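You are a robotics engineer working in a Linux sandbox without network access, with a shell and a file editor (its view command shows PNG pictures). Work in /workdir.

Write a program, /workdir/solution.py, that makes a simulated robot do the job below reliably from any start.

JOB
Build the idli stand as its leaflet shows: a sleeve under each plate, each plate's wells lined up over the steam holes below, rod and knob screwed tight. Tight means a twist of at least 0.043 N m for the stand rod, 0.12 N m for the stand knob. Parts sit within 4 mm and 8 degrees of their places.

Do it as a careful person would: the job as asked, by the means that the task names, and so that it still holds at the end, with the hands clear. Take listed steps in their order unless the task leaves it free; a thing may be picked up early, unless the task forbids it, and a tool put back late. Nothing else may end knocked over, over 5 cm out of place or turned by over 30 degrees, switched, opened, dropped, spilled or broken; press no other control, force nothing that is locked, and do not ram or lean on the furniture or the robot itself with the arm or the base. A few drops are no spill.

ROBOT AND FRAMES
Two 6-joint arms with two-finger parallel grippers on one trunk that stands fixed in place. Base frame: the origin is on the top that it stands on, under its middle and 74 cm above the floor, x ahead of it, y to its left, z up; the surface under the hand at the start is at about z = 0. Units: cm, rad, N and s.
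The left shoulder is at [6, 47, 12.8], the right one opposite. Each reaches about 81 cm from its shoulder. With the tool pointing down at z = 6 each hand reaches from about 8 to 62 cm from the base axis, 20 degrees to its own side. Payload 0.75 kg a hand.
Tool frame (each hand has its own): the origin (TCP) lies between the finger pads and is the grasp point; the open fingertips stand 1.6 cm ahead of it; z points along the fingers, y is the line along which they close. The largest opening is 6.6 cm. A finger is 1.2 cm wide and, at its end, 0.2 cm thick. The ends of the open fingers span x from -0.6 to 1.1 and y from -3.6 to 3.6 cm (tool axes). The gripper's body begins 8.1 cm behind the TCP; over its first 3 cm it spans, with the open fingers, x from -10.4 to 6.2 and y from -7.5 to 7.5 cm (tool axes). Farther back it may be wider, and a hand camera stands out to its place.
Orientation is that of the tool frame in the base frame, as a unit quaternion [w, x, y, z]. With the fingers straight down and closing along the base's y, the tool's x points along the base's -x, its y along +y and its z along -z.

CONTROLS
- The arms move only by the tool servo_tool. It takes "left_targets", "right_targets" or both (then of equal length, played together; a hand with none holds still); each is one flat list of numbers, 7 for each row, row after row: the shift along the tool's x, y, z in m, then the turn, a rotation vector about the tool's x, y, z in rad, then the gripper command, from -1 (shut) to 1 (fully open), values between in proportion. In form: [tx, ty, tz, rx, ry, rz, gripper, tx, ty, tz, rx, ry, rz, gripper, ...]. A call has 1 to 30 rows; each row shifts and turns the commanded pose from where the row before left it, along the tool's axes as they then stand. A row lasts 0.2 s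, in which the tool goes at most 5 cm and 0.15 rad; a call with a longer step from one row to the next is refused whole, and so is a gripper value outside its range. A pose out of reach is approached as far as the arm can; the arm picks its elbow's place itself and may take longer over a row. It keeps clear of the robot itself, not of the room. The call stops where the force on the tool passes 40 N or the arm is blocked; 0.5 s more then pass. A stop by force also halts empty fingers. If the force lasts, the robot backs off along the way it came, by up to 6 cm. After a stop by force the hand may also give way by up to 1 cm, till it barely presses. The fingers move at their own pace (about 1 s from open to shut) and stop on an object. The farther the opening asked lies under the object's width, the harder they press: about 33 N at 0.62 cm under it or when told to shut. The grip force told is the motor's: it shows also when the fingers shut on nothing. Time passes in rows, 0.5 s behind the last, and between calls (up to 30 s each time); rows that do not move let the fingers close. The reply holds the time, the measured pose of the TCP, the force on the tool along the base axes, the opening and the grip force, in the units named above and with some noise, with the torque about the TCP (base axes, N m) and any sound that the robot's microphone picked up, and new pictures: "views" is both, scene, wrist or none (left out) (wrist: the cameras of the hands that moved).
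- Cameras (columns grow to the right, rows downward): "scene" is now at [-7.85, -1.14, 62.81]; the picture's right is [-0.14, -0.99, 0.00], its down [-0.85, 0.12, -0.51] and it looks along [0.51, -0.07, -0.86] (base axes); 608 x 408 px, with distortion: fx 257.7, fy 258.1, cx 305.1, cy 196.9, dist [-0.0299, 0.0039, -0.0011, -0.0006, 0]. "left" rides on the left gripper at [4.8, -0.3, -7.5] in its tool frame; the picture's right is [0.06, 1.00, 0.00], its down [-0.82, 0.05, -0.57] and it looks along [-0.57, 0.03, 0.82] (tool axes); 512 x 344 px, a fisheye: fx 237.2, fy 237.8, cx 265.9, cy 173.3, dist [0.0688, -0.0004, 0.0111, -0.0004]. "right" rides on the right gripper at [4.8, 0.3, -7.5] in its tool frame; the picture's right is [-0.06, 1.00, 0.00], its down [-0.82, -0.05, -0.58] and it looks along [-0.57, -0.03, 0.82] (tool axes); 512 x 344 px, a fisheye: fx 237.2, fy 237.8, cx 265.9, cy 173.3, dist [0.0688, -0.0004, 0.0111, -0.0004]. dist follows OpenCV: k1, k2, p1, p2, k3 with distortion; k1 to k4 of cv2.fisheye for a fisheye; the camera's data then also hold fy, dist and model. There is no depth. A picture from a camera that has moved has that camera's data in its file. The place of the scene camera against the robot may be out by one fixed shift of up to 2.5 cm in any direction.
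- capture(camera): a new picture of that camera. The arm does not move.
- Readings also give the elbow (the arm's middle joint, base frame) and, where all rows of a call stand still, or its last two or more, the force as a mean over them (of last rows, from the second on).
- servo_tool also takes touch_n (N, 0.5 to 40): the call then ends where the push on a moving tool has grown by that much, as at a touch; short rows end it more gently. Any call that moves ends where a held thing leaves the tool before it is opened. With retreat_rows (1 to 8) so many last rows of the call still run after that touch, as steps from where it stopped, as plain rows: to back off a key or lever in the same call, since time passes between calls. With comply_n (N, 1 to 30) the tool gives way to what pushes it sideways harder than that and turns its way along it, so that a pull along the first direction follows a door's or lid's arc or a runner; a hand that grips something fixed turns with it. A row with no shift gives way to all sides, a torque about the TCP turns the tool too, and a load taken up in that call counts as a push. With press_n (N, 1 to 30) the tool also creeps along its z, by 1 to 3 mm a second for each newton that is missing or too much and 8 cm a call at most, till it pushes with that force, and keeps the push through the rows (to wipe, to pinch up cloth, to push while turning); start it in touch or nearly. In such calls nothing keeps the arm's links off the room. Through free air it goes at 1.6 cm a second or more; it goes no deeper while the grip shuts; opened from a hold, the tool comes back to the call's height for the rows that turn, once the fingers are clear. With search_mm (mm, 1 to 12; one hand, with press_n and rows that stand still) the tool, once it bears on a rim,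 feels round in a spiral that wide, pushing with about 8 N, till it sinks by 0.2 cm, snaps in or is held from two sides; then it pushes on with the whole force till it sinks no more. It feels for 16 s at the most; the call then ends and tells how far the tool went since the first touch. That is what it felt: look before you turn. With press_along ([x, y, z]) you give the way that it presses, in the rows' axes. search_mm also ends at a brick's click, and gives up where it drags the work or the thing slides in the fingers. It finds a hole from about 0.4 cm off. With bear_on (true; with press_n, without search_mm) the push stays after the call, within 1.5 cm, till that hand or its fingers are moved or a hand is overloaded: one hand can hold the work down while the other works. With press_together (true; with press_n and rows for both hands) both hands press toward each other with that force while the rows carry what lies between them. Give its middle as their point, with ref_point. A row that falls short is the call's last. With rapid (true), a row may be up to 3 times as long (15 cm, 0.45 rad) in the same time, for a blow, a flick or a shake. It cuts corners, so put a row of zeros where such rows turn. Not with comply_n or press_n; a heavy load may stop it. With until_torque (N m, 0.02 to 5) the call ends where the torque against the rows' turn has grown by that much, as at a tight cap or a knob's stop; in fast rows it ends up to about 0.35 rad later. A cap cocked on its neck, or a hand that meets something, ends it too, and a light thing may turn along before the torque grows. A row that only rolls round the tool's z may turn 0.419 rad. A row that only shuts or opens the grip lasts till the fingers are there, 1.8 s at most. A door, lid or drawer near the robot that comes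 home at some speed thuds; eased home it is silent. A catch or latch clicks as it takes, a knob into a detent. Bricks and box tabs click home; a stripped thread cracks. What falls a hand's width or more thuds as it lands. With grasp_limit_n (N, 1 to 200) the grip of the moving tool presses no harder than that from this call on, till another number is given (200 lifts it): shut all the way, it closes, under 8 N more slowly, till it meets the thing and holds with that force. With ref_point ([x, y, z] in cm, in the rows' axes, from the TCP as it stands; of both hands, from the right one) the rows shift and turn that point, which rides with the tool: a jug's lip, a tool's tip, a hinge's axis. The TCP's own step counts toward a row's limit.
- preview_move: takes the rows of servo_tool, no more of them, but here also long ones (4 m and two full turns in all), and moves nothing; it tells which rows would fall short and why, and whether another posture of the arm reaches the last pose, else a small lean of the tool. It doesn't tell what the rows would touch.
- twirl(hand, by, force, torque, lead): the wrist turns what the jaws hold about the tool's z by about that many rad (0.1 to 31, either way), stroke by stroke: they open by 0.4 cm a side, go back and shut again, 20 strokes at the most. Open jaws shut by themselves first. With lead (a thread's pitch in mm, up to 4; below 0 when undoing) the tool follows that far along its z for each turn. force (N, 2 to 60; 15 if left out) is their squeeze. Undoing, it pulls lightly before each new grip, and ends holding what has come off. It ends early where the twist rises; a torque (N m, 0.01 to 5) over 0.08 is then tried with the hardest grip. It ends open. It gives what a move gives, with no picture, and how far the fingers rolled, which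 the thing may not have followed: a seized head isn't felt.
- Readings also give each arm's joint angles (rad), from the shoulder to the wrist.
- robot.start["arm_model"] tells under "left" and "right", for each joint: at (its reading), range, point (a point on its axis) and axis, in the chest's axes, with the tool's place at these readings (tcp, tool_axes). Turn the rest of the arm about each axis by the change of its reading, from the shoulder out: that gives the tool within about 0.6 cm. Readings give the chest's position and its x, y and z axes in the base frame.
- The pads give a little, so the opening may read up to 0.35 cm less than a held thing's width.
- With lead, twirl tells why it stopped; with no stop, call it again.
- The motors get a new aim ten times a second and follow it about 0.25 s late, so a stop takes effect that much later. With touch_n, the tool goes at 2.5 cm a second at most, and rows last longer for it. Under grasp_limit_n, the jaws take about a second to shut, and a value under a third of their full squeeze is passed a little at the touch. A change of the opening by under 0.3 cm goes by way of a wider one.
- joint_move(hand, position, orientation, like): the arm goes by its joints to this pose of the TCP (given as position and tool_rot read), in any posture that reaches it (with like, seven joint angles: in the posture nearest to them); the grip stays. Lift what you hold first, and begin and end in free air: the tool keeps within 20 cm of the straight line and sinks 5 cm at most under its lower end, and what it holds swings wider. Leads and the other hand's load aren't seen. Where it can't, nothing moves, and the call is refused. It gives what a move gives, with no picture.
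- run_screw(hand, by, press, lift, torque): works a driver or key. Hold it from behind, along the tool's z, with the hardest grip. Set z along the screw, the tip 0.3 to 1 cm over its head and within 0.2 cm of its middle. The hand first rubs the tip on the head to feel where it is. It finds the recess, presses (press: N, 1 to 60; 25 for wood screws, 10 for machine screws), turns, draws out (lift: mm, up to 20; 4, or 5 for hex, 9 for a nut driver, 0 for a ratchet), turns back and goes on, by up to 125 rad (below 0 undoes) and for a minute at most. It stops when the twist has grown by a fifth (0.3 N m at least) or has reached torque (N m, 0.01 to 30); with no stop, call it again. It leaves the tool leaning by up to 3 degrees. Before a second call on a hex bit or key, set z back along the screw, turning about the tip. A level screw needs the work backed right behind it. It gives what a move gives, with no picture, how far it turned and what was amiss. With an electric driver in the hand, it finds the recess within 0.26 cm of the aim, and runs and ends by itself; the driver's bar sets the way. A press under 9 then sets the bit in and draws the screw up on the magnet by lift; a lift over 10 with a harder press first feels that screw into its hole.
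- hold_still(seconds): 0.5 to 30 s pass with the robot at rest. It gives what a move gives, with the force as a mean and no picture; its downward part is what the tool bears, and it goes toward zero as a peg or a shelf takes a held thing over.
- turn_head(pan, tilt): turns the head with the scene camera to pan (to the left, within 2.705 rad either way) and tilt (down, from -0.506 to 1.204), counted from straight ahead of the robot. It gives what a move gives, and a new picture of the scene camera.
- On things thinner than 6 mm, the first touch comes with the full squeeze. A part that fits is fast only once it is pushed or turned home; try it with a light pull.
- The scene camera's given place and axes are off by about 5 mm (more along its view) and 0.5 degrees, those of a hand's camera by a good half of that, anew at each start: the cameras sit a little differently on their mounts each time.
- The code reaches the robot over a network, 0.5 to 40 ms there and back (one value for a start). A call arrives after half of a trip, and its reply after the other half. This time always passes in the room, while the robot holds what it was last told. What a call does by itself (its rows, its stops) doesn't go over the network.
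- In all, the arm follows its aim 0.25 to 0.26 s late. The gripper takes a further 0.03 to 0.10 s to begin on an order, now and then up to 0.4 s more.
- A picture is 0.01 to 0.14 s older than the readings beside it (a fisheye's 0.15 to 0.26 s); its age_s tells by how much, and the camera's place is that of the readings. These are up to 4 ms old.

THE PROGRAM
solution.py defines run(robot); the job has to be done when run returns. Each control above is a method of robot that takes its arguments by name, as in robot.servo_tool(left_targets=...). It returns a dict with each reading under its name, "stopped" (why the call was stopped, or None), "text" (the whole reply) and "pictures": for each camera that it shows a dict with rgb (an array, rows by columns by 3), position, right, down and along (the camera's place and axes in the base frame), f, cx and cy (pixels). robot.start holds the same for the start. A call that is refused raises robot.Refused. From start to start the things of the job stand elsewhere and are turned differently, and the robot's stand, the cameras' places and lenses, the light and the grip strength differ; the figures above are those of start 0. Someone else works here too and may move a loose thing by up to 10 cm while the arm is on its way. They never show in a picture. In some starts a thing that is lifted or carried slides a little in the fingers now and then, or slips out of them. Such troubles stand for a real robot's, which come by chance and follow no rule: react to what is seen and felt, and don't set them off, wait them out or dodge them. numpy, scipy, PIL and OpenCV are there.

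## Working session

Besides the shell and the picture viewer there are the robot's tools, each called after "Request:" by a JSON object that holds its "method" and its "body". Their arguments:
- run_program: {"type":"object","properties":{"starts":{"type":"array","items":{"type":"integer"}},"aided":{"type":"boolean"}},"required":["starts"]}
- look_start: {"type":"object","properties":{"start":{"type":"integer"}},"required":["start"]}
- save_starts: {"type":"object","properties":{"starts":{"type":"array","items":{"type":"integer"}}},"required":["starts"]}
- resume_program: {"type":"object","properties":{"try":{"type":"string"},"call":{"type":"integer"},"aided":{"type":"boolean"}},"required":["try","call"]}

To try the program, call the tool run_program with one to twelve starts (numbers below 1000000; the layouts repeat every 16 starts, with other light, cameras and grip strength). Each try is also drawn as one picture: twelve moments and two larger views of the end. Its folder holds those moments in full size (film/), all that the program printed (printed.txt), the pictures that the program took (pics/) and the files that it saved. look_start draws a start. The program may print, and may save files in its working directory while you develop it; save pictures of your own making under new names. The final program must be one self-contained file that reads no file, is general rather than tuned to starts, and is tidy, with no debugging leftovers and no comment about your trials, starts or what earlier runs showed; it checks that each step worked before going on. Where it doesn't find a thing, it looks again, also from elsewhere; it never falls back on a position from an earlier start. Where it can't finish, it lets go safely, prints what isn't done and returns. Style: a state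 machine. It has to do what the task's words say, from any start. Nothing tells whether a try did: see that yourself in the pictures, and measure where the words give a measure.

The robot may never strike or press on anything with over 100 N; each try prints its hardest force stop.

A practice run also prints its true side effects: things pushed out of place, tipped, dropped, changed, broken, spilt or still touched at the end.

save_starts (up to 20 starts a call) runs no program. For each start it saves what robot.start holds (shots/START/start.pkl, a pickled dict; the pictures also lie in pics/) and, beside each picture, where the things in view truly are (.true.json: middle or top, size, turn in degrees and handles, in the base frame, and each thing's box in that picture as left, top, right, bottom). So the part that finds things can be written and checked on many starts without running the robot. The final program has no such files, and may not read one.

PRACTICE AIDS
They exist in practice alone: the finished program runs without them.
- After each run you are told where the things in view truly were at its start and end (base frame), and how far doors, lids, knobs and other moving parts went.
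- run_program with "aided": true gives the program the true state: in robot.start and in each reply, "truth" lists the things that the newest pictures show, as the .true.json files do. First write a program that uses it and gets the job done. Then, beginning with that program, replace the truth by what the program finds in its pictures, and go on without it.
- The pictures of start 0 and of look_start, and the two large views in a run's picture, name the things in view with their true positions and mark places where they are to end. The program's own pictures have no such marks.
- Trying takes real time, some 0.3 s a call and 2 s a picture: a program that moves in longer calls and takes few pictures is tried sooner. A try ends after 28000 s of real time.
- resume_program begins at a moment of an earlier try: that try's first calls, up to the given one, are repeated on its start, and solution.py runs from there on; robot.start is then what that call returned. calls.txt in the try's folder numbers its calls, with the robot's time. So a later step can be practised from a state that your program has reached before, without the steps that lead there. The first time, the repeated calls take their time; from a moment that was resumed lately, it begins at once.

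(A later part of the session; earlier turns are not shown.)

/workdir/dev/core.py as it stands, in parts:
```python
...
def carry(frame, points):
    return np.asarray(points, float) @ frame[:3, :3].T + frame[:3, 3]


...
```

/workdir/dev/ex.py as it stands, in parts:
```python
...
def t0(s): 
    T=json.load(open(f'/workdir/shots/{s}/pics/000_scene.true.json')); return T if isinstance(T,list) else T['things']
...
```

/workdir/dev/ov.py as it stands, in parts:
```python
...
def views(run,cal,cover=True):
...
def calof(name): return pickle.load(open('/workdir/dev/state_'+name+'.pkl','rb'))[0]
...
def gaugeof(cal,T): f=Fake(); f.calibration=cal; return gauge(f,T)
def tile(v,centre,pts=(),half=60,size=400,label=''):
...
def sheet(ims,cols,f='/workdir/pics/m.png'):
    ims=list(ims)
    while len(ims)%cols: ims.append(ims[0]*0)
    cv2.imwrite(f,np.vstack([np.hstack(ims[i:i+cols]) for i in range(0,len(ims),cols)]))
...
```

```bash
cd /workdir && cat src/00*.py src/10_geometry.py src/20_camera.py src/30_model.py 2>/dev/null
```

```text
"""Builds the idli stand: foot, rod, six times a sleeve and a plate, then the knob.

The readings of the arms are off by several degrees, so the program first fits a model of both
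arms and all cameras to its pictures of the plates.  A state machine then takes the parts one by
one: it looks, grips, measures the part in the fingers against its place, fits it and checks it.
Lengths are in cm and angles in rad; a pose is a 4 x 4 matrix.
"""
import itertools
from dataclasses import dataclass, field

import cv2
import numpy as np
from scipy.ndimage import map_coordinates
from scipy.optimize import least_squares
from scipy.spatial.transform import Rotation

# ---------------------------------------------------------------------------------- geometry

X, Y, Z = np.eye(3)
DEG = np.pi / 180
norm = np.linalg.norm


def turn(vector):
    return Rotation.from_rotvec(vector).as_matrix()


def turn_of(matrix):
    return Rotation.from_matrix(matrix).as_rotvec()


def about(axis, angle):
    """Rotation matrices about the axis numbered 0, 1 or 2."""
    angle = np.asarray(angle, float)
    i, j = (axis + 1) % 3, (axis + 2) % 3
    out = np.zeros(angle.shape + (3, 3))
    out[..., axis, axis] = 1
    out[..., i, i] = out[..., j, j] = np.cos(angle)
    out[..., j, i] = np.sin(angle)
    out[..., i, j] = -out[..., j, i]
    return out


def pose(place=(0, 0, 0), axes=np.eye(3)):
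    place, axes = np.asarray(place, float), np.asarray(axes, float)
    out = np.zeros(np.broadcast_shapes(place.shape[:-1], axes.shape[:-2]) + (4, 4))
    out[..., :3, :3], out[..., :3, 3], out[..., 3, 3] = axes, place, 1
    return out


def standing(x, y, z=0.0, yaw=0.0):
    return pose((x, y, z), about(2, yaw))


def inverse(frame):
    axes = np.swapaxes(frame[..., :3, :3], -1, -2)
    return pose(-(axes @ frame[..., :3, 3:])[..., 0], axes)


def carry(frame, points):
    return np.asarray(points, float) @ frame[:3, :3].T + frame[:3, 3]


def shifted(frame, by):
    return pose(by) @ frame


def raised(frame, by):
    return shifted(frame, by * Z)


def nudge(step):
    """The pose that belongs to six numbers: a rotation vector and a shift."""
    step = np.asarray(step, float)
    return pose(step[..., 3:6], turn(step[..., :3]))


def nudge_of(frame):
    return np.concatenate([turn_of(frame[..., :3, :3]), frame[..., :3, 3]], -1)


def unit(vectors):
    return vectors / (norm(vectors, axis=-1, keepdims=True) + 1e-12)


def wrap(angle, period=2 * np.pi):
    return (angle + period / 2) % period - period / 2


def heading(vector):
    return np.arctan2(vector[1], vector[0])


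def level(angle):
    return np.array([np.cos(angle), np.sin(angle), 0.0])


def angle_between(a, b):
    return np.arctan2(norm(np.cross(a, b)), np.dot(a, b))


def swing(start, end):
    """The shortest rotation that takes one direction to another."""
    return turn(unit(np.cross(start, end)) * angle_between(start, end))


def apart(a, b):
    """Distance on the table."""
    return float(np.hypot(a[0] - b[0], a[1] - b[1]))


# ---------------------------------------------------------------------------------- pictures

class View:
    """A picture with its lens and the pose of its camera."""

    def __init__(self, picture):
        self.rgb = np.asarray(picture["rgb"], np.float32)
        self.smooth = cv2.GaussianBlur(self.rgb, (0, 0), 0.7)
        self.focal = np.array([picture["f"], picture.get("fy", picture["f"])])
        self.middle = np.array([picture["cx"], picture["cy"]])
        self.lens = np.array(picture.get("dist", np.zeros(5)), float)
        self.fisheye = picture.get("model") == "fisheye"
        axes = np.array([picture["right"], picture["down"], picture["along"]], float).T
        self.told = self.pose = pose(picture["position"], turn(turn_of(axes)))
        self.free = np.zeros(self.rgb.shape[:2], np.uint8)
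        self.free[2:-2, 2:-2] = 1
        self.arm = self.joints = None

    @property
    def eye(self):
        return self.pose[:3, 3]

    def pixels(self, points):
        """Where points given in the camera's frame show."""
        k = self.lens
        if self.fisheye:
            off = np.hypot(points[..., 0], points[..., 1]) + 1e-9
            angle = np.minimum(np.arctan2(off, points[..., 2]), 1.7)
            bent = angle * np.polyval([k[3], k[2], k[1], k[0], 1], angle * angle)
            return points[..., :2] * (bent / off)[..., None] * self.focal + self.middle
        x, y = (np.clip(points[..., i] / np.maximum(points[..., 2], 1e-3), -3, 3) for i in (0, 1))
        r2 = x * x + y * y
        radial = np.polyval([k[4], k[1], k[0], 1], r2)
        flat = np.stack([x * radial + 2 * k[2] * x * y + k[3] * (r2 + 2 * x * x),
                         y * radial + 2 * k[3] * x * y + k[2] * (r2 + 2 * y * y)], -1)
        return flat * self.focal + self.middle

    def project(self, points):
        return self.pixels(carry(inverse(self.pose), points))

    def shows(self, pixels):
        """Which pixels lie in the picture and are not covered."""
        height, width = self.free.shape
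        column = np.clip(np.rint(pixels[..., 0]), 0, width - 1).astype(int)
        row = np.clip(np.rint(pixels[..., 1]), 0, height - 1).astype(int)
        return self.free[row, column] > 0

    def cover(self, points, margin=3):
        """Marks what lies behind a convex body, given by points in the camera's frame."""
        hull = cv2.convexHull(np.rint(self.pixels(points)).astype(np.int32))
        cv2.fillConvexPoly(self.free, hull, 0)
        cv2.polylines(self.free, [hull], True, 0, 2 * margin)

    def colours(self, pixels):
        where = [pixels[..., 1], pixels[..., 0]]
        return np.stack([map_coordinates(self.smooth[..., c], where, order=1, mode="nearest")
                         for c in range(3)], -1)

    def plan(self, xs, ys, frame):
        """The plane z = 0 of a frame as seen from above, and which of its points show."""
        grid = np.stack(np.broadcast_arrays(xs[:, None], ys[None, :], 0.0), -1)
        pixels = self.project(carry(frame, grid)).astype(np.float32)
        picture = cv2.remap(self.smooth, pixels[..., 0], pixels[..., 1], cv2.INTER_LINEAR)
        return picture, self.shows(pixels)


# An outline is an array with a row for each point of an edge: its place (3), the way along the
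# edge (3), the way out of the shape (3), and whether the inside is brighter, darker or either.
BRIGHT, DARK, EITHER = 1, -1, 0


def edge(points, along, outward, shade):
    points = np.asarray(points, float)
    return np.hstack([points, np.broadcast_to(along, points.shape),
                      np.broadcast_to(outward, points.shape), np.full((len(points), 1), shade)])


def circle(middle, radius, count, shade, start=0.0, span=2 * np.pi):
    angle = start + (np.arange(count) + 0.5) * span / count
    outward = np.stack([np.cos(angle), np.sin(angle), 0 * angle], 1)
    return edge(np.asarray(middle) + radius * outward, np.cross(Z, outward), outward, shade)


def line(start, end, outward, count, shade):
    return edge(np.linspace(start, end, count), unit(np.subtract(end, start)), outward, shade)


def limbs(eye, radius, low, high, count, shade):
    """The two sides of a cylinder about z, as seen from the eye."""
    spread = np.arccos(min(radius / max(np.hypot(eye[0], eye[1]), 1e-6), 0.9))
    sides = [level(heading(eye) + sign * spread) for sign in (-1, 1)]
    return np.vstack([line(radius * s + low * Z, radius * s + high * Z, s, count, shade)
                      for s in sides])


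def near_arc(eye, height, radius, count, shade, span=2.4):
    return circle(height * Z, radius, count, shade, heading(eye) - span / 2, span)


def far_arc(eye, height, radius, count, shade, span=2.4):
    return near_arc(-eye, height, radius, count, shade, span)


def trace(view, outline, frames):
    """The pixels of an outline, and their outward normals, for poses in the camera's frame."""
    axes = np.swapaxes(frames[..., :3, :3], -1, -2)
    points = outline[:, :3] @ axes + frames[..., None, :3, 3]
    pixels = view.pixels(points)
    along = view.pixels(points + 0.01 * outline[:, 3:6] @ axes) - pixels
    outward = view.pixels(points + 0.01 * outline[:, 6:9] @ axes) - pixels
    normals = unit(np.stack([along[..., 1], -along[..., 0]], -1))
    return pixels, normals * np.sign((normals * outward).sum(-1, keepdims=True))


def contrast(inside, outside, shade):
    """How strong an edge of the expected kind lies between two colours."""
    step = (inside - outside) / (0.5 * (inside + outside).mean(-1, keepdims=True) + 40)
    return np.where(shade == EITHER, norm(step, axis=-1) / np.sqrt(3),
                    shade * (step @ [0.5, 0.4, 0.1]))


def scores(view, outline, frames, width=1.2):
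    """For each of many poses in the base frame, how well the outline lies on edges (0 to 1)."""
    pixels, normals = trace(view, outline, inverse(view.pose) @ frames)
    strength = contrast(view.colours(pixels - width * normals),
                        view.colours(pixels + width * normals), outline[:, 9])
    shown = view.shows(pixels)
    total = (np.tanh(strength / 0.2) * shown).sum(-1)
    return total / np.maximum(shown.sum(-1), 0.6 * len(outline))


def find_edges(view, outline, frame, reach):
    """Looks across each point of the outline for the edge, up to so many pixels away."""
    pixels, normals = trace(view, outline, frame)
    steps = np.arange(-reach - 1.25, reach + 1.26, 0.25)
    colours = view.colours(pixels[:, None] + steps[:, None] * normals[:, None])
    strength = contrast(colours[:, :-6], colours[:, 6:], outline[:, 9:])
    steps, rows = steps[3:-3], np.arange(len(outline))
    peak = (strength[:, 1:-1] > strength[:, :-2]) & (strength[:, 1:-1] >= strength[:, 2:])
    liking = np.sqrt(np.maximum(strength[:, 1:-1], 0)) * np.exp(-0.5 * (steps[1:-1] / reach) ** 2)
    best = (liking * peak).argmax(1) + 1
    before, top, after = (strength[rows, best + i] for i in (-1, 0, 1))
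    offset = steps[best] + 0.125 * np.clip((before - after) / (before - 2 * top + after - 1e-9), -1, 1)
    found = pixels + offset[:, None] * normals
    weight = np.clip((top - 0.025) / 0.08, 0, 1) * peak[rows, best - 1] * view.shows(found)
    return found, normals, weight, view.shows(pixels)


@dataclass
class Match:
    """A shape fitted to a picture."""
    view: View
    local: np.ndarray        # its pose in the camera's frame
    weight: np.ndarray       # information on a nudge of that pose
    shown: float             # share of the outline that is in sight
    quality: float           # share of that which lies on an edge

    @property
    def pose(self):
        return self.view.pose @ self.local


def match(view, shape, guess, slack, reaches=(5, 3, 2, 1.5)):
    """Fits shape(eye), an outline, to the picture; slack tells how far each of its six
    coordinates may be from the guess."""
    first = frame = inverse(view.pose) @ guess
    prior = np.diag(np.r_[np.asarray(slack, float), 0.2] ** -2.0)
    swell = 0.0
    for reach in reaches:
        outline = shape(inverse(frame)[:3, 3])
        found, normals, strength, shown = find_edges(view, outline, frame, reach)
        for scale in (max(reach / 2, 0.6), max(reach / 3, 0.5), max(reach / 4, 0.4)):
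            points = carry(frame, outline[:, :3])
            pixels = view.pixels(points)
            miss = ((pixels - found) * normals).sum(1) + swell
            slope = np.stack([((view.pixels(points + 1e-4 * axis) - pixels) * normals).sum(1) / 1e-4
                              for axis in frame[:3, :3].T], 1)
            slope = np.hstack([np.cross(outline[:, :3], slope), slope, np.ones((len(miss), 1))])
            weight = strength / (1 + (miss / scale) ** 2) ** 2 / (2 * scale) ** 2
            information = slope.T @ (slope * weight[:, None])
            drift = np.r_[nudge_of(inverse(first) @ frame), swell]
            step = -np.linalg.solve(information + prior, slope.T @ (weight * miss) + prior @ drift)
            frame, swell = frame @ nudge(step), swell + step[6]
    tied = information[:6, 6]
    information = information[:6, :6] - np.outer(tied, tied) / (information[6, 6] + prior[6, 6])
    quality = float((strength * (abs(miss) < 0.8)).sum() / max(shown.sum(), 1))
    return Match(view, frame, information, float(shown.mean()), quality)




# ------------------------------------------------------------------------------ arm geometry

UPPER_ARM, FOREARM, HAND = np.hypot(30, 6), 30.0, 19.97
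ELBOW_BEND = np.arctan2(6, 30)
DOWN = np.diag([-1.0, 1.0, -1.0])
WRIST_TO_TOOL = about(1, -np.pi / 2) @ DOWN
SHOULDER = {"left": np.array([6, 47, 12.8]), "right": np.array([6, -47, 12.8])}
JOINT_SIGN = {"left": np.array([-1, 1, 1, -1, 1, -1]), "right": np.ones(6)}
JOINT_LOW = np.array([-2.9, -1.7, 0.42, -2.6, 0.2, -2.9])
JOINT_HIGH = np.array([2.9, 1.15, 2.9, 2.6, 2.05, 2.9])
CAMERA_MOUNT = {"left": nudge([-0.490, -0.461, 1.459, 4.74, -0.31, -7.45]),
                "right": nudge([-0.468, -0.498, 1.575, 4.74, 0.30, -7.45])}
FULL_OPENING = 6.6


def chain(joints):
    """Elbow, wrist, tool pose and joint axes of an ideal arm whose shoulder is the origin."""
    q = np.moveaxis(np.asarray(joints, float), -1, 0)
    waist = about(2, q[0])
    elbow = (waist @ about(1, q[1] + ELBOW_BEND - np.pi / 2))[..., 0] * UPPER_ARM
    forearm = waist @ about(1, q[1] + q[2] - np.pi / 2) @ about(0, q[3])
    wrist = elbow + forearm[..., 0] * FOREARM
    hand = forearm @ about(1, q[4]) @ about(0, q[5])
    axes = [waist[..., 2], waist[..., 1], waist[..., 1], forearm[..., 0], forearm[..., 1], hand[..., 0]]
    return elbow, wrist, pose(wrist + hand[..., 0] * HAND, hand @ WRIST_TO_TOOL), np.stack(axes, -2)


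def solve_chain(tool):
    """The joints of the ideal arm for a tool pose; not a number where it is out of reach."""
    wrist = tool[..., :3, 3] - tool[..., :3, 2] * HAND
    reach = norm(wrist, axis=-1)
    cosine = (reach ** 2 - UPPER_ARM ** 2 - FOREARM ** 2) / (2 * UPPER_ARM * FOREARM)
    bend = np.where(cosine < 1, np.arccos(np.clip(cosine, -1, 1)), np.nan)
    rise = np.arcsin(wrist[..., 2] / reach) + np.arctan2(FOREARM * np.sin(bend),
                                                         UPPER_ARM + FOREARM * np.cos(bend))
    waist = np.arctan2(wrist[..., 1], wrist[..., 0])
    forearm = about(2, waist) @ about(1, bend - rise)
    m = np.swapaxes(forearm, -1, -2) @ tool[..., :3, :3] @ WRIST_TO_TOOL.T
    return np.stack([waist, np.pi / 2 - ELBOW_BEND - rise, bend + ELBOW_BEND,
                     np.arctan2(m[..., 1, 0], -m[..., 2, 0]), np.arccos(np.clip(m[..., 0, 0], -1, 1)),
                     np.arctan2(m[..., 0, 1], m[..., 0, 2])], -1)


def weight_on(joints):
    """Roughly the torque (N m) that the arm's own weight puts on each joint."""
    elbow, wrist, tool, axes = chain(joints)
    hand = 0.8 * 0.4 * (tool[..., :3, 3] - wrist)
    forearm = hand + (0.8 + 0.3) * (wrist - elbow)
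    whole = forearm + (0.8 + 0.6 + 0.25) * elbow
    levers = np.stack([whole, whole, forearm, hand, hand, hand], -2)
    return 0.0981 * (np.cross(levers, -Z) * axes).sum(-1)


def within_range(joints):
    return ((joints > JOINT_LOW) & (joints < JOINT_HIGH)).all(-1)


class ArmModel:
    """Where tool and camera truly are for given readings.  Its numbers are the joints' offsets
    (6), their give under load (6), the error of the arm's base (6) and of the camera's mount (6)."""

    SPREAD = np.r_[np.array([1.5, 1.2, 1.2, 4, 1.5, 3, 0.01, 0.12, 0.2, 0.7, 0.7, 0.01,
                             0.3, 0.3, 0.3]) * DEG, 0.5, 0.5, 0.4, [0.3 * DEG] * 3, [0.3] * 3]

    def __init__(self, side, numbers=np.zeros(24)):
        self.side, self.numbers = side, numbers
        self.base = shifted(nudge(numbers[12:18]), SHOULDER[side])
        self.mount = CAMERA_MOUNT[side] @ nudge(numbers[18:])

    def error(self, joints):
        return self.numbers[:6] + self.numbers[6:12] * weight_on(joints)

    def tool(self, joints):
        return self.base @ chain(joints + self.error(joints))[2]

    def camera(self, joints):
        return self.tool(joints) @ self.mount

    def joints_for(self, tool):
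        ideal = solve_chain(inverse(self.base) @ tool)
        return ideal - self.error(ideal - self.error(ideal))
```

```bash
cd /workdir && cat src/40_parts.py src/50_calibration.py src/60_arm.py; cat dev/ex.py
```

```text
# ----------------------------------------------------------------------- the shapes of things
# Each part's frame lies in the middle of its underside, with z up along its hole.

PLATE_RADIUS, PLATE_HEIGHT, PLATE_FLOOR, PLATE_WALL, PLATE_HOLE = 6.98, 2.4, 1.52, 0.27, 0.505
WELL_OFFSET, WELL_RADIUS, WELL_STEP = 3.85, 2.55, 120 * DEG
WELLS = [WELL_OFFSET * level(i * WELL_STEP) + PLATE_FLOOR * Z for i in range(3)]


def over_rim(eye, outline, height, radius):
    """The part of an outline in a dish that the dish's rim does not hide."""
    points = outline[:, :3]
    share = (height - points[:, 2:]) / np.maximum(eye[2] - points[:, 2:], 1e-3)
    return outline[norm((points + share * (eye - points))[:, :2], axis=1) < radius]


def plate_outline(eye):
    floor = [circle(well, WELL_RADIUS, 40, BRIGHT) for well in WELLS]
    floor.append(circle(PLATE_FLOOR * Z, PLATE_HOLE, 12, DARK))
    return np.vstack([over_rim(eye, np.vstack(floor), PLATE_HEIGHT, PLATE_RADIUS - PLATE_WALL - 0.2),
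                      far_arc(eye, PLATE_HEIGHT, PLATE_RADIUS, 36, BRIGHT, 2.8)])


def finger_outline(opening):
    """The edges of the fingertips that the hand's camera sees, in the tool's frame."""
    edges = []
    for side in (-1, 1):
        y = opening / 2 - 0.01
        edges += [line((-0.101, side * (y + 0.014), 1.4), (-1.56, side * (y + 0.35), -3.4), -X, 20, DARK),
                  line((0.11, side * y, 1.6), (0.76, side * y, 1.6), Z, 8, DARK),
                  line((1.017, side * (y + 0.19), 1.3), (1.701, side * (y + 1.06), -1.6), X, 14, DARK)]
    return np.vstack(edges)


def finger_hulls(opening):
    """Convex bodies, in the tool's frame, that together cover the fingers in the hand's picture."""
    hulls = []
    for side in (-1, 1):
        def section(z, back, front, inner, outer):
            return [(x, side * (opening / 2 + y), z) for x in (back, front) for y in (inner, outer)]
        tip, waist = section(1.6, -0.05, 0.95, 0, 0.2), section(-2.0, -1.15, 1.85, 0.2, 1.6)
        root = section(-6.9, -2.6, 3.2, 0.5, 4.4)
        hulls += [np.array(tip + waist), np.array(waist + root)]
    return hulls


def likeness(picture, known, template, mask):
    """Normalised correlation of a template, centred on each point, over the known points only."""
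    def summed(values, weights):
        return cv2.filter2D(values.astype(np.float32), -1, weights.astype(np.float32),
                            borderType=cv2.BORDER_CONSTANT)
    picture = (picture - picture[known].mean()) * known
    count = np.maximum(summed(known, mask), 1)
    mean, level_of = summed(picture, mask) / count, summed(known, template * mask) / count
    joint = summed(picture, template * mask) / count - mean * level_of
    spread = np.maximum(summed(picture ** 2, mask) / count - mean ** 2, 0) + 100
    own = np.maximum(summed(known, template ** 2 * mask) / count - level_of ** 2, 0) + 0.01
    return joint / np.sqrt(spread * own) * np.minimum(1, count / mask.sum() / 0.7)


def peaks(score, least, spacing, most):
    """Rows and columns of the highest points of a map that lie some pixels apart."""
    score = score.astype(np.float32)
    for _ in range(most):
        row, column = np.unravel_index(score.argmax(), score.shape)
        if score[row, column] < least:
            return
        yield row, column
        cv2.circle(score, (int(column), int(row)), int(spacing), -1.0, -1)


def grid_over(area, step):
    return np.arange(area[0], area[1], step), np.arange(area[2], area[3], step)


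def find_plates(view, area, rough=False):
    """The plates that lie on the table within (x from, x to, y from, y to)."""
    step = 0.4
    xs, ys = grid_over(area, step)
    picture, known = view.plan(xs, ys, standing(0, 0, PLATE_FLOOR))
    if known.sum() < 500:
        return []
    u, v = np.meshgrid(*[np.arange(-20, 21) * step] * 2, indexing="ij")
    yaws, maps = np.arange(0, WELL_STEP, 10 * DEG), []
    for yaw in yaws:
        wells = np.min([np.hypot(u - w[0], v - w[1]) for w in WELLS @ about(2, yaw).T], 0) < WELL_RADIUS
        template = np.maximum(wells, 0.25 * (np.hypot(u, v) < PLATE_RADIUS))
        maps.append(likeness(picture[..., 0], known, template, np.hypot(u, v) < 7.6))
    found, tilt = [], (4 if rough else 1) * DEG
    for row, column in peaks(np.max(maps, 0), 0.55, 9 / step, 8):
        guess = standing(xs[row], ys[column], 0, yaws[np.argmax([m[row, column] for m in maps])])
        slack = [tilt, tilt, 8 * DEG, 1, 1, 1.5 if rough else 0.3]
        fit = match(view, plate_outline, guess, slack, (8, 5, 3, 2, 1.5, 1.5))
        if fit.quality > 0.6 and fit.shown > 0.5:
            found.append(fit)
    return found


# -------------------------------------------------------------------------------- calibration

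def whitening(fit):
    """The matrix that turns the error of a match into independent errors of spread 1."""
    eye = inverse(fit.local)[:3, 3]
    wobble = np.block([[np.eye(3), np.zeros((3, 3))], [np.cross(np.eye(3), eye), np.eye(3)]])
    wobble = wobble * np.r_[[0.05 * DEG] * 3, [0.02] * 3]
    spread = np.linalg.inv(fit.weight + 1e-3 * np.eye(6)) + wobble @ wobble.T
    return np.linalg.cholesky(np.linalg.inv(spread)).T


class Calibration:
    """Fits the models of both arms and the scene camera's pose to sightings of plates."""

    SCENE_SPREAD = np.r_[[0.6 * DEG] * 3, [1.5] * 3]

    def __init__(self):
        self.models = {side: ArmModel(side) for side in SHOULDER}
        self.scene = np.zeros(6)
        self.marks = []          # x, y and turn of each plate
        self.sightings = []      # camera, joints or told pose, plate, its pose in the camera, whitening
        self.fingers = []        # side, pose of the tool in the camera, whitening

    def scene_pose(self, told, numbers=None):
        numbers = self.scene if numbers is None else numbers
        return pose(told[..., :3, 3] + numbers[3:], turn(numbers[:3]) @ told[..., :3, :3])

    def add_fingers(self, side, fit):
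        self.fingers.append((side, fit.local, whitening(fit)))

    def add_plate(self, fit, tolerance):
        """Notes a sighting as one of the nearest known plate, or else of a new one."""
        place, yaw = fit.pose[:3, 3], heading(fit.pose[:, 0])
        gaps = [apart(place, mark) + 7 * abs(wrap(yaw - mark[2], WELL_STEP)) for mark in self.marks]
        if not gaps or min(gaps) > tolerance:
            self.marks.append(np.array([place[0], place[1], yaw]))
            gaps.append(0)
        index = int(np.argmin(gaps))
        spin = standing(0, 0, 0, WELL_STEP * round((self.marks[index][2] - yaw) / WELL_STEP))
        view = fit.view
        self.sightings.append((view.arm, view.told if view.arm is None else view.joints, index,
                               fit.local @ spin, whitening(fit) @ np.kron(np.eye(2), spin[:3, :3])))

    def solve(self):
        """Returns by how many spreads each sighting still misses."""
        cameras = ["left", "right", None]
        groups = [[np.array(column) for column in zip(*[s[1:] for s in self.sightings if s[0] == name])]
                  for name in cameras]
        spread = np.r_[ArmModel.SPREAD, ArmModel.SPREAD, self.SCENE_SPREAD]

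        def unpack(numbers):
            own = numbers[:54] * spread
            return ({"left": ArmModel("left", own[:24]), "right": ArmModel("right", own[24:48])},
                    own[48:], numbers[54:].reshape(-1, 3))

        def misses(numbers):
            models, scene, marks = unpack(numbers)
            plates, out = pose(marks * [1, 1, 0], about(2, marks[:, 2])), []
            for name, group in zip(cameras, groups):
                if group:
                    state, index, local, white = group
                    camera = models[name].camera(state) if name else self.scene_pose(state, scene)
                    out.append((white @ nudge_of(inverse(camera @ local) @ plates[index])[..., None])[..., 0])
            out += [[white @ nudge_of(inverse(models[side].mount @ local))]
                    for side, local, white in self.fingers]
            return np.vstack(out)

        def residuals(numbers, softness):
            miss = misses(numbers)
            size = (miss ** 2).sum(1, keepdims=True) / softness ** 2 + 1e-12
            return np.r_[(miss * np.sqrt(np.log1p(size) / size)).ravel(), numbers[:54]]

        numbers = np.r_[np.r_[self.models["left"].numbers, self.models["right"].numbers, self.scene] / spread,
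                        np.ravel(self.marks)]
        for softness in (40, 4):
            numbers = least_squares(residuals, numbers, args=(softness,), x_scale="jac",
                                    ftol=1e-4, max_nfev=12).x
        self.models, self.scene, marks = unpack(numbers)
        self.marks = list(marks)
        return norm(misses(numbers), axis=1)


# --------------------------------------------------------------------------------------- arms

class Trouble(Exception):
    """A step did not go as planned."""


class Rig:
    """The robot with its latest readings."""

    def __init__(self, robot):
        self.robot, self.reading = robot, robot.start
        self.calibration = Calibration()
        self.arms = {side: Arm(self, side) for side in SHOULDER}

    def call(self, control, **arguments):
        try:
            reply = getattr(self.robot, control)(**arguments)
        except self.robot.Refused as refusal:
            raise Trouble(f"{control} was refused: {refusal}") from refusal
        if "left_position" in reply:
            self.reading = reply
        return reply

    def scene_view(self):
        view = View(self.call("capture", camera="scene")["pictures"]["scene"])
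        view.pose = self.calibration.scene_pose(view.told)
        return view


class Arm:
    """Moves one arm.  A path is a list of joint readings that the arm is to pass."""

    PLAY = np.array([0.003, 0.010, 0.009, 0.003, 0.005, 0.003])

    def __init__(self, rig, side):
        self.rig, self.side = rig, side
        self.aim = self.told            # the commanded pose, seen from the shoulder
        self.bias = np.zeros(6)         # lead of the command over a joint that friction does not hold
        self.grip = 1.0

    def read(self, name):
        return self.rig.reading[f"{self.side}_{name}"]

    @property
    def told(self):
        return pose(self.read("position") - SHOULDER[self.side],
                    Rotation.from_quat(np.roll(self.read("tool_rot"), -1)).as_matrix())

    @property
    def joints(self):
        return solve_chain(self.told)

    @property
    def model(self):
        return self.rig.calibration.models[self.side]

    @property
    def tool(self):
        return self.model.tool(self.joints)

    @property
    def opening(self):
        return self.read("grip_width")

    def view(self):
        view = View(self.rig.call("capture", camera=self.side)["pictures"][self.side])
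        view.arm, view.joints = self.side, self.joints
        view.pose = self.model.camera(view.joints)
        for hull in finger_hulls(self.opening):
            view.cover(carry(inverse(self.model.mount), hull))
        return view

    def send(self, aims, **options):
        """Commands the tool through poses, one to a row; tells whether all rows ran."""
        rows = []
        for aim in aims:
            step = nudge_of(inverse(self.aim) @ aim)
            parts = int(max(norm(step[:3]) / 0.145, norm(step[3:]) / 4.8)) + 1
            for part in range(parts):
                rows.append([*(turn(-step[:3] * part / parts) @ step[3:] / parts / 100), *(step[:3] / parts), self.grip])
            self.aim = aim
        for first in range(0, len(rows), 30):
            targets = {f"{self.side}_targets": np.ravel(rows[first:first + 30]).tolist()}
            reply = self.rig.call("servo_tool", **targets, **options)
            if reply["stopped"] or any("out of reach" in key for key in reply):
                self.forget_aim()
                return False
        return True

    def forget_aim(self):
        """After a stop the robot commands the pose that it measures."""
        self.aim, self.bias = self.told, np.zeros(6)

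    def follow(self, path, speed=20.0, free=True, **options):
        """Runs along a path at so many cm a second and eases into its end.  Friction makes each
        joint trail its command, so the command leads by as much; moves in free air teach the rest."""
        path = np.vstack([self.joints, path])
        fine = np.vstack([np.linspace(a, b, 12, endpoint=False) for a, b in zip(path, path[1:])] + [path[-1]])
        tools = chain(fine)[2]
        steps = nudge_of(inverse(tools[:-1]) @ tools[1:])
        cost = np.maximum(norm(steps[:, 3:], axis=1) / (0.2 * speed),
                          norm(steps[:, :3], axis=1) / min(0.13, 0.012 * speed))
        spent = np.r_[0, np.cumsum(cost + 1e-9)]
        pace = np.ones(int(spent[-1] + 1.9))
        pace[-2:] = [0.65, 0.25][-len(pace):]
        marks = np.r_[0, np.cumsum(pace) / pace.sum() * spent[-1]]
        rows = np.stack([np.interp(marks, spent, column) for column in fine.T], 1)
        ways = np.sign(np.diff(rows, axis=0))
        moving = np.ptp(rows, axis=0) > 0.0005
        commands = np.where(moving, rows[1:] + self.bias + ways * self.PLAY, solve_chain(self.aim))
        done = self.send(chain(commands)[2], **options)
        if done and free:
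            self.bias = self.bias + 0.6 * np.clip(path[-1] - self.joints, -0.02, 0.02) * moving
        return done

    def straight(self, goal, start=None):
        """The path along a straight line to a true pose."""
        start = self.tool if start is None else start
        way = turn_of(goal[:3, :3] @ start[:3, :3].T)
        count = int(max(norm(goal[:3, 3] - start[:3, 3]) / 1.5, norm(way) / 0.1)) + 1
        share = np.linspace(0, 1, count + 1)[1:, None]
        tools = pose(start[:3, 3] + share * (goal[:3, 3] - start[:3, 3]), turn(share * way) @ start[:3, :3])
        path = self.model.joints_for(tools)
        if np.isnan(path).any():
            raise Trouble("a pose is out of reach")
        return path

    def slide(self, goal, speed=8.0, **options):
        return self.follow(self.straight(goal), speed, **options)

    def set_opening(self, opening, **options):
        self.grip = float(np.clip(2 * opening / FULL_OPENING - 1, -1, 1))
        return self.send([self.aim], **options)
import sys,os,pickle; sys.path.insert(0,'/workdir/dev')
from lib import Rec
from core import *
np.set_printoptions(precision=2,suppress=True,linewidth=170)
def hand(x,y,z,az,tilt=0.0,roll=0.0):
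    return pose((x,y,z),about(2,az*DEG)@about(1,-tilt*DEG)@DOWN@about(2,roll*DEG))
def truth(rig,name): return [t for t in rig.reading['truth'] if t['name']==name]
def fing(rig,arm,v):
    v2=View({**v.raw}) if False else None
def measure_fingers(rig,side):
    v=View(rig.robot.start['pictures'][side]); v.pose=CAMERA_MOUNT[side]; o=finger_outline(6.59)
    G=pose(np.array(list(itertools.product(np.arange(-.8,.81,.16),repeat=3))))
    rig.calibration.add_fingers(side,match(v,lambda e:o,G[scores(v,o,G,2).argmax()],[.005]*3+[.5]*3,(5,3,2,1.5)))
def save(rig,name): pickle.dump((rig.calibration,{s:(a.aim,a.grip,a.bias) for s,a in rig.arms.items()}),open('/workdir/dev/state_'+name+'.pkl','wb'))
def restore(robot,name):
    rig=Rig(Rec(robot)); rig.calibration,A=pickle.load(open('/workdir/dev/state_'+name+'.pkl','rb'))
    for s,a in rig.arms.items():
        a.aim,a.grip=A[s][:2]
        if len(A[s])>2: a.bias=A[s][2]
    return rig
def jgo(arm,T,speed=20,**k): 
    q=arm.model.joints_for(T); assert np.isfinite(q).all(),T[:3,3]
    return arm.follow([q],speed,**k)
def lgo(arm,T,speed=8,**k): return arm.follow(arm.straight(T),speed,**k)
def rep(arm,T,tag=''):
    r=arm.rig.reading; t=arm.tool
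    print(arm.rig.robot.n,tag,'miss',t[:3,3]-T[:3,3],turn_of(t[:3,:3]@T[:3,:3].T)/DEG,'F',arm.read('contact_force'),'w',arm.opening,arm.read('grip_force'),r['stopped'] or '')
def gauge(rig,T):
    pl=[np.array(t['centre'][:2]) for t in T if t['name']=='idli plate']; M=np.array(rig.calibration.marks)[:,:2]
    A=np.array([min(pl,key=lambda p:apart(p,m)) for m in M])
    x=least_squares(lambda x:(A@about(2,x[2])[:2,:2].T+x[:2]-M).ravel(),np.zeros(3)).x
    return standing(x[0],x[1],0,x[2])
import json
def t0(s): 
    T=json.load(open(f'/workdir/shots/{s}/pics/000_scene.true.json')); return T if isinstance(T,list) else T['things']
def show(rig,*names):
    for t in rig.robot.lastt:
        if any(n in t['name'] for n in names): print('   T',t['name'],t['centre'],t['yaw'],t['tilt'],t['foot_top_z'])
def held(T,grip,tip=(0.44,0,0.5)):
    "tool pose with orientation of T that has the pad point at T's origin"
    return T@pose(-np.array(tip))

def extra(rig):
    ls=[l for l in rig.reading['text'].split('\n') if not l.startswith(('left_','right_','chest','head','time_s','left joints','right joints','stops so'))]
    return ' | '.join(ls)
```

```bash
cd /workdir && cat dev/lib.py dev/ov.py dev/planv.py dev/build.py; cat runs/018_start0/calls.txt | tail -50; cat runs/018_start0/printed.txt; cat shots/0/pics/000_scene.true.json | head -60
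```

```text
import numpy as np, pickle, cv2
from scipy.spatial.transform import Rotation as Rot
np.set_printoptions(precision=3,suppress=True,linewidth=170)
def qR(q): return Rot.from_quat([q[1],q[2],q[3],q[0]]).as_matrix()
def Rq(R):
    q=Rot.from_matrix(R).as_quat(); return [float(v) for v in (q[3],q[0],q[1],q[2])]
DOWN=np.diag([-1.,1,-1])
def Rv(v): return Rot.from_rotvec(np.asarray(v,float)).as_matrix()
def Lg(R): return Rot.from_matrix(R).as_rotvec()
def Rz(a): return Rv([0,0,a])
def Ry(a): return Rv([0,a,0])
def Rx(a): return Rv([a,0,0])
def rows(p0,R0,p1,R1,g,v=4.,w=0.14):
    rv=Lg(R0.T@R1)
    n=int(max(1,np.ceil(np.linalg.norm(p1-p0)/v),np.ceil(np.linalg.norm(rv)/w)))
    out=[];R=R0
    for i in range(n):
        out.append([float(x) for x in list(R.T@(p1-p0)/n/100)+list(rv/n)+[g]])
        R=R@Rv(rv/n)
    return out
class Rec:
    def __init__(s,robot):
        s.robot=robot; s.start=robot.start; s.Refused=robot.Refused; s.f=open('log.pkl','wb'); s.n=0
        pickle.dump(('start',{},robot.start,None),s.f); s.note=None; s.last=robot.start
    def __getattr__(s,name):
        fn=getattr(s.robot,name)
        def call(**kw):
            r=fn(**kw); s.n+=1
            pickle.dump((name,kw,r,s.note),s.f); s.f.flush()
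            if 'left_position' in r: s.last=r
            if r.get('truth'): s.lastt=r['truth']
            return r
        return call
def load(run):
    import glob
    d=glob.glob(f'/workdir/runs/{run:03d}_*')[0] if isinstance(run,int) else run
    out=[]
    with open(d+'/log.pkl','rb') as f:
        while True:
            try: out.append(pickle.load(f))
            except EOFError: return out
class Arm:
    def __init__(s,rob,h):
        s.rob=rob;s.h=h;s.g=1.; s.sync()
    def sync(s): s.p,s.R=s.read()
    def read(s): return np.array(s.rob.last[s.h+'_position']),qR(s.rob.last[s.h+'_tool_rot'])
    def go(s,p=None,R=None,g=None,v=4.,w=0.14,hold=0,show=True,**kw):
        p=s.p if p is None else np.array(p,float); R=s.R if R is None else R
        if g is not None: s.g=g
        rs=rows(s.p,s.R,p,R,s.g,v,w)+[[0,0,0,0,0,0,s.g]]*hold
        s.p,s.R=p,R
        s.rob.note=(s.h,p,R)
        while rs:
            k=dict(kw)
            if len(rs)>30: k.pop('views',None)
            r=s.rob.servo_tool(**{s.h+'_targets':sum(rs[:30],[])},**k); rs=rs[30:]
            if r['stopped']: break
        pm,Rm=s.read()
        if show: print(s.rob.n,s.h[0],'aim',p.round(2),'err',(pm-p).round(2),'ang',np.degrees(Lg(Rm@R.T)).round(1),'F',r[s.h+'_contact_force'],'w',r[s.h+'_grip_width'],r[s.h+'_grip_force'],r['stopped'] or '')
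        return r
class Cam:
    def __init__(s,p):
        s.rgb=p.get('rgb'); s.p=np.array(p['position'],float)
        R=np.array([p['right'],p['down'],p['along']],float).T
        u,_,vt=np.linalg.svd(R); s.R=u@vt
        s.f=np.array([p['f'],p['fy']]); s.c=np.array([p['cx'],p['cy']]); s.k=np.array(p['dist'],float); s.fish=p['model']=='fisheye'
    def pix(s,X):
        X=np.asarray(X,float); k=s.k
        if s.fish:
            r=np.hypot(X[...,0],X[...,1])+1e-12; t=np.arctan2(r,X[...,2]); t2=t*t
            d=t*(1+t2*(k[0]+t2*(k[1]+t2*(k[2]+t2*k[3]))))
            return X[...,:2]*(d/r)[...,None]*s.f+s.c
        x=X[...,0]/X[...,2];y=X[...,1]/X[...,2];r2=x*x+y*y; a=1+r2*(k[0]+r2*(k[1]+r2*k[4]))
        return np.stack([x*a+2*k[2]*x*y+k[3]*(r2+2*x*x),y*a+k[2]*(r2+2*y*y)+2*k[3]*x*y],-1)*s.f+s.c
    def proj(s,X): return s.pix((np.asarray(X,float)-s.p)@s.R)
    def ray(s,uv):
        uv=np.asarray(uv,float); m=(uv-s.c)/s.f; k=s.k
        if s.fish:
            d=np.hypot(m[...,0],m[...,1])+1e-12; t=d.copy()
            for _ in range(12):
                t2=t*t; t=d/(1+t2*(k[0]+t2*(k[1]+t2*(k[2]+t2*k[3]))))
            return np.concatenate([m*(np.sin(t)/d)[...,None],np.cos(t)[...,None]],-1)
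        x=m.copy()
        for _ in range(8):
            x=x+m-(s.pix(np.concatenate([x,np.ones_like(x[...,:1])],-1))-s.c)/s.f
        v=np.concatenate([x,np.ones_like(x[...,:1])],-1); return v/np.linalg.norm(v,axis=-1,keepdims=True)
    def onz(s,uv,z):
        d=s.ray(uv)@s.R.T; return s.p+d*((z-s.p[2])/d[...,2])[...,None]
import sys,pickle,json; sys.path.insert(0,'/workdir/dev')
from lib import load,qR
from ex import *
def toldq(r,h): return solve_chain(pose(r[h+'_position']-SHOULDER[h],qR(r[h+'_tool_rot'])))
def views(run,cal,cover=True):
    "all hand views of a run: (call, view, truth, reading)"
    L=load('/workdir/runs/'+run); last=L[0][2]; out=[]
    for i,(nm,kw,r,_) in enumerate(L):
        if 'left_position' in r: last=r
        for h,p in r.get('pictures',{}).items():
            if h=='scene' or i==0: continue
            v=View(p); v.arm=h; v.joints=toldq(last,h); m=cal.models[h]; v.pose=m.camera(v.joints); v.tool=m.tool(v.joints); v.opening=last[h+'_grip_width']
            if cover:
                for hull in finger_hulls(v.opening): v.cover(carry(inverse(m.mount),hull))
            out.append((i,v,r.get('truth'),last))
    return out
def calof(name): return pickle.load(open('/workdir/dev/state_'+name+'.pkl','rb'))[0]
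class Fake: pass
def gaugeof(cal,T): f=Fake(); f.calibration=cal; return gauge(f,T)
def tile(v,centre,pts=(),half=60,size=400,label=''):
    "zoomed crop round a 3-D point with projected points, turned upright"
    c=v.project(np.array(centre,float)); s=size/(2*half); sg=-1 if v.fisheye else 1
    M=np.array([[sg*s,0,size/2-sg*s*c[0]],[0,sg*s,size/2-sg*s*c[1]]])
    im=cv2.warpAffine(v.rgb.astype(np.uint8)[...,::-1].copy(),M,(size,size),flags=cv2.INTER_CUBIC)
    for k,P in enumerate(pts):
        if len(P)==0: continue
        P=np.asarray(P); px=v.project(P) if P.shape[1]==3 else P
        for p in px@M[:,:2].T+M[:,2]:
            if np.isfinite(p).all(): cv2.circle(im,(int(p[0]*8),int(p[1]*8)),8,[(0,0,255),(0,255,0),(0,255,255),(255,0,255),(255,255,0)][k%5],-1,cv2.LINE_AA,3)
    cv2.putText(im,str(label),(4,14),0,.45,(0,255,255),1); return im
def sheet(ims,cols,f='/workdir/pics/m.png'):
    ims=list(ims)
    while len(ims)%cols: ims.append(ims[0]*0)
    cv2.imwrite(f,np.vstack([np.hstack(ims[i:i+cols]) for i in range(0,len(ims),cols)]))
def ring(c,r,n=24): return circle(np.array(c,float),r,n,0)[:,:3]
import sys,pickle,json; sys.path.insert(0,'/workdir/dev')
from core import *
def scene(s):
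    st=pickle.load(open(f'/workdir/shots/{s}/start.pkl','rb')); v=View(st['pictures']['scene'])
    T=json.load(open(f'/workdir/shots/{s}/pics/000_scene.true.json')); T=T if isinstance(T,list) else T['things']
    P=find_plates(v,(-5,70,-75,65),True); pl=[t for t in T if t['name']=='idli plate']
    pr=[(p,min(pl,key=lambda t:apart(t['centre'],p.pose[:3,3]))) for p in P]
    f=lambda x:np.concatenate([(lambda c:v.pixels(carry(inverse(c),[*t['centre'][:2],1.5]))-v.pixels(carry(p.local,[0,0,1.5])))(pose(v.told[:3,3]+x[3:],turn(x[:3])@v.told[:3,:3])) for p,t in pr]+[x/([.02]*3+[3]*3)])
    x=least_squares(f,np.zeros(6)).x; v.pose=pose(v.told[:3,3]+x[3:],turn(x[:3])@v.told[:3,:3]); return st,v,T
if __name__=='__main__':
  ims=[]
  for s in range(16):
    st,v,T=scene(s); xs,ys=np.arange(85,-25,-.4),np.arange(85,-90,-.4)
    im,k=v.plan(xs,ys,np.eye(4)); im=(im*k[...,None]).clip(0,255).astype(np.uint8)[...,::-1].copy()
    for x in range(-20,85,20): cv2.line(im,(0,int((85-x)/.4)),(500,int((85-x)/.4)),(0,255,255) if x==0 else (0,120,0))
    for y in range(-80,85,20): cv2.line(im,(int((85-y)/.4),0),(int((85-y)/.4),500),(0,255,255) if y==0 else (0,120,0))
    h=[t for t in T if t['name']=='sleeve holder'][0]
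    cv2.putText(im,f"{s} {h['centre'][:2]} {h['yaw']}",(4,14),0,.45,(255,0,255),1); ims.append(im)
  cv2.imwrite('/workdir/pics/m.png',np.vstack([np.hstack(ims[i:i+4]) for i in range(0,16,4)]))
import glob,sys
src=''.join(open(f).read() for f in sorted(glob.glob('/workdir/src/*.py')))
open('/workdir/dev/core.py','w').write(src.rstrip()+'\n')
if len(sys.argv)>1: open('/workdir/solution.py','w').write(src.rstrip()+'\n')
61 78.5 s servo_tool
62 79.4 s servo_tool
63 79.4 s capture
64 82.4 s servo_tool
65 84.5 s servo_tool
66 84.5 s capture
67 85.9 s servo_tool
68 87.0 s servo_tool
69 88.0 s servo_tool
70 88.9 s servo_tool
71 89.7 s servo_tool
72 90.4 s servo_tool
73 91.1 s servo_tool
74 91.9 s servo_tool
75 92.8 s servo_tool
76 94.0 s servo_tool
77 95.1 s servo_tool
78 96.0 s servo_tool
79 96.8 s servo_tool
80 97.5 s servo_tool
81 98.3 s servo_tool
82 99.0 s servo_tool
83 100.0 s servo_tool
84 100.7 s servo_tool
85 101.4 s servo_tool
86 102.2 s servo_tool
87 102.9 s servo_tool
88 104.3 s servo_tool
89 105.4 s servo_tool
90 105.4 s capture
91 106.4 s servo_tool
92 107.3 s servo_tool
93 108.5 s servo_tool
94 108.5 s capture
95 109.3 s servo_tool
96 110.4 s servo_tool
97 110.4 s capture
98 112.2 s servo_tool
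99 112.2 s capture
100 113.6 s servo_tool
101 113.6 s capture
102 115.0 s servo_tool
103 116.1 s servo_tool
104 116.1 s capture
105 187.9 s twirl
106 188.0 s capture
107 255.1 s twirl
108 255.1 s capture
109 329.4 s twirl
110 329.4 s capture
   T idli stand foot [29.8, 6.7, 0.9] -91.0 0 [0.0, 1.8]
   T stand rod [29.8, 6.7, 11.8] -105.0 0 [1.2, 22.4]
2 0.3 miss [-0.01 -0.09 -0.04] [-0.1   0.06 -0.01] F [-3.6, 3.0, 10.4] w 0.69 32.7 

3 0.6 miss [ 0.06 -0.18 -0.05] [-0.41 -0.05 -0.18] F [-2.3, 3.4, 13.5] w 0.69 32.7 

4 0.9 miss [ 0.08 -0.22 -0.08] [-1.04 -0.5  -0.2 ] F [-1.5, 2.6, 16.9] w 0.69 33.2 

   T idli stand foot [29.9, 6.5, 0.9] -90.0 0 [0.0, 1.8]
   T stand rod [29.9, 6.5, 11.8] -105.0 0 [1.2, 22.3]
   T idli stand foot [29.9, 6.5, 0.9] -90.0 0 [0.0, 1.8]
   T stand rod [29.9, 6.5, 11.8] -105.0 0 [1.2, 22.3]
   T idli stand foot [29.9, 6.5, 0.9] -90.0 0 [0.0, 1.8]
   T stand rod [29.9, 6.5, 11.8] -105.0 0 [1.2, 22.3]
13  miss [ 0.09 -0.13 -0.2 ] [ 0.28  0.17 -0.01] F [3.1, -6.0, 2.4] w 3.49 0.1 
14  miss [-0.04  0.05 -0.14] [0.28 0.17 0.09] F [3.4, -4.9, 1.7] w 3.49 0.0 
   T idli stand foot [29.9, 6.5, 0.9] -90.0 0 [0.0, 1.8]
   T stand rod [29.9, 6.5, 11.8] -105.0 0 [1.2, 22.3]
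saved 15
16  miss [ 0.69  0.04 -2.53] [   0.76   -1.2  -148.28] F [1.8, -1.1, 0.4] w 6.59 0.1 
71.80000000000001 fingers rolled: 12.043 | strokes: 5 [0.07, 0.03, 0.03] [1.054, 0.375, 0.0, 1.22, -0.04, 1.494, -2.592]
   T idli stand foot [30.6, 6.6, 0.9] 133.0 0 [0.0, 1.8]
   T stand rod [30.6, 6.6, 11.7] -70.0 0 [1.2, 22.3]
18  miss [ 0.93  0.19 -4.3 ] [   2.16   -0.29 -146.06] F [1.3, -1.8, 0.7] w 3.39 0.0 
67.19999999999999 fingers rolled: 12.584 | strokes: 6 [0.03, 0.02, 0.03] [1.058, 0.382, 0.0, 1.269, -0.059, 1.442, -2.548]
   T idli stand foot [31.1, 6.8, 0.9] 149.0 0 [0.0, 1.8]
   T stand rod [31.1, 6.8, 11.6] -64.0 0 [1.1, 22.2]
20  miss [ 1.4   1.04 -6.09] [   2.81    0.27 -143.23] F [2.4, -1.7, 1.3] w 3.39 0.0 
74.29999999999998 fingers rolled: 18.85 | strokes: 7 [0.07, 0.13, 0.04] [1.044, 0.379, 0.0, 1.335, -0.07, 1.388, -2.508]
   T idli stand foot [31.4, 7.7, 1.0] 174.0 1 [0.0, 2.0]
   T stand rod [31.2, 7.7, 11.5] -71.0 1 [0.9, 22.1]
{"time_s": 0.0, "things": [{"name": "idli stand foot", "centre": [29.8, 6.6, 0.9], "size": [11.6, 11.6, 1.8], "yaw": -90.0, "tilt": 0, "foot_top_z": [0.0, 1.8], "box": [239, 178, 281, 214]}, {"name": "spacer sleeve", "centre": [30.9, -3.2, 1.4], "size": [2.2, 2.2, 2.8], "yaw": -56.0, "tilt": 0, "foot_top_z": [0.0, 2.8], "box": [290, 180, 298, 192]}, {"name": "idli plate", "centre": [29.2, 21.0, 1.2], "size": [14.0, 14.0, 2.4], "yaw": -90.0, "tilt": 0, "foot_top_z": [0.0, 2.4], "box": [181, 179, 233, 226]}, {"name": "spacer sleeve", "centre": [17.9, 7.9, 1.4], "size": [2.2, 2.2, 2.8], "yaw": -7.0, "tilt": 0, "foot_top_z": [0.0, 2.8], "box": [253, 228, 263, 240]}, {"name": "idli plate", "centre": [28.7, -20.2, 1.2], "size": [14.0, 14.0, 2.4], "yaw": -68.0, "tilt": 0, "foot_top_z": [0.0, 2.4], "box": [330, 164, 378, 207]}, {"name":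 "spacer sleeve", "centre": [41.0, 28.7, 1.4], "size": [2.2, 2.2, 2.8], "yaw": -178.0, "tilt": 0, "foot_top_z": [0.0, 2.8], "box": [178, 165, 189, 177]}, {"name": "idli plate", "centre": [25.3, 39.4, 1.2], "size": [14.0, 14.0, 2.4], "yaw": -17.0, "tilt": 0, "foot_top_z": [0.0, 2.4], "box": [108, 198, 165, 249]}, {"name": "spacer sleeve", "centre": [13.3, -8.1, 1.4], "size": [2.2, 2.2, 2.8], "yaw": -135.0, "tilt": 0, "foot_top_z": [0.0, 2.8], "box": [317, 235, 327, 248]}, {"name": "idli plate", "centre": [26.3, -43.8, 1.2], "size": [14.0, 14.0, 2.4], "yaw": 135.0, "tilt": 0, "foot_top_z": [0.0, 2.4], "box": [410, 161, 460, 204]}, {"name": "spacer sleeve", "centre": [47.9, -7.0, 1.4], "size": [2.2, 2.2, 2.8], "yaw": 36.0, "tilt": 0, "foot_top_z": [0.0, 2.8], "box": [295, 136, 302, 146]}, {"name": "idli plate", "centre": [50.0, 39.5, 1.2], "size": [14.0, 14.0, 2.4], "yaw": -3.0, "tilt": 0, "foot_top_z": [0.0, 2.4], "box": [126, 134, 175, 171]}, {"name": "spacer sleeve", "centre": [13.7, 6.1, 1.4], "size": [2.2, 2.2, 2.8], "yaw": -176.0, "tilt": 0, "foot_top_z": [0.0, 2.8], "box": [261, 242, 271, 254]}, {"name": "idli plate", "centre": [48.3, -31.2, 1.2], "size": [14.0, 14.0, 2.4], "yaw": 93.0, "tilt": 0, "foot_top_z": [0.0, 2.4], "box": [350, 116, 394, 149]}, {"name": "stand rod", "centre": [46.0, 14.4, 11.6], "size": [0.8, 0.8, 21.1], "yaw": -91.0, "tilt": 1, "foot_top_z": [1.0, 22.1], "box": [211, 97, 232, 148]}, {"name": "stand knob", "centre": [13.5, -19.7, 1.6], "size": [3.0, 3.0, 3.2], "yaw": 64.0, "tilt": 0, "foot_top_z": [0.0, 3.2], "box": [360, 227, 373, 240]}, {"name": "sleeve holder", "centre": [46.1, 7.3, 2.0], "size": [18.5, 8.4, 4.0], "yaw": -91.0, "tilt": 0, "foot_top_z": [0.0, 4.0], "box": [225, 139, 286, 166]}]}
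```

View /workdir/start0/pics/000_scene.png

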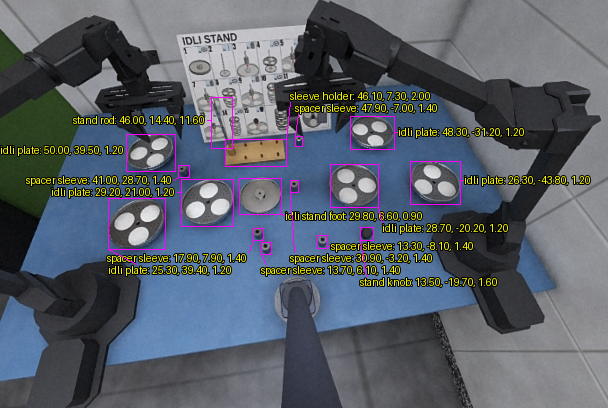

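```bash
cd /workdir
ls runs/018_start0 runs/018_start0/pics; cat > /tmp/a.py <<'E'
import sys; sys.path.insert(0,'/workdir/dev')
from ov import *
cal=calof('rod3'); G=gaugeof(cal,t0(0))
V=views('018_start0',cal); print([(i,v.arm) for i,v,_,_ in V])
f=carry(G,[29.9,6.5,1])
sheet([tile(v,f,half=130,size=600,label=f'{i}{v.arm}') for i,v,_,_ in V[1:7]],3)
E
OMP_NUM_THREADS=1 python3 /tmp/a.py
```

```text
runs/018_start0:
calls.txt
film
film.png
log.pkl
pics
printed.txt
solution.py

runs/018_start0/pics:
112_right.json
112_right.png
117_right.json
117_right.png
120_right.json
120_right.png
123_left.json
123_left.png
125_left.json
125_left.png
128_left.json
128_left.png
131_right.json
131_right.png
134_right.json
134_right.png
137_right.json
137_right.png
[(1, 'right'), (5, 'right'), (8, 'right'), (10, 'left'), (12, 'left'), (15, 'left'), (17, 'right'), (19, 'right'), (21, 'right')]
```

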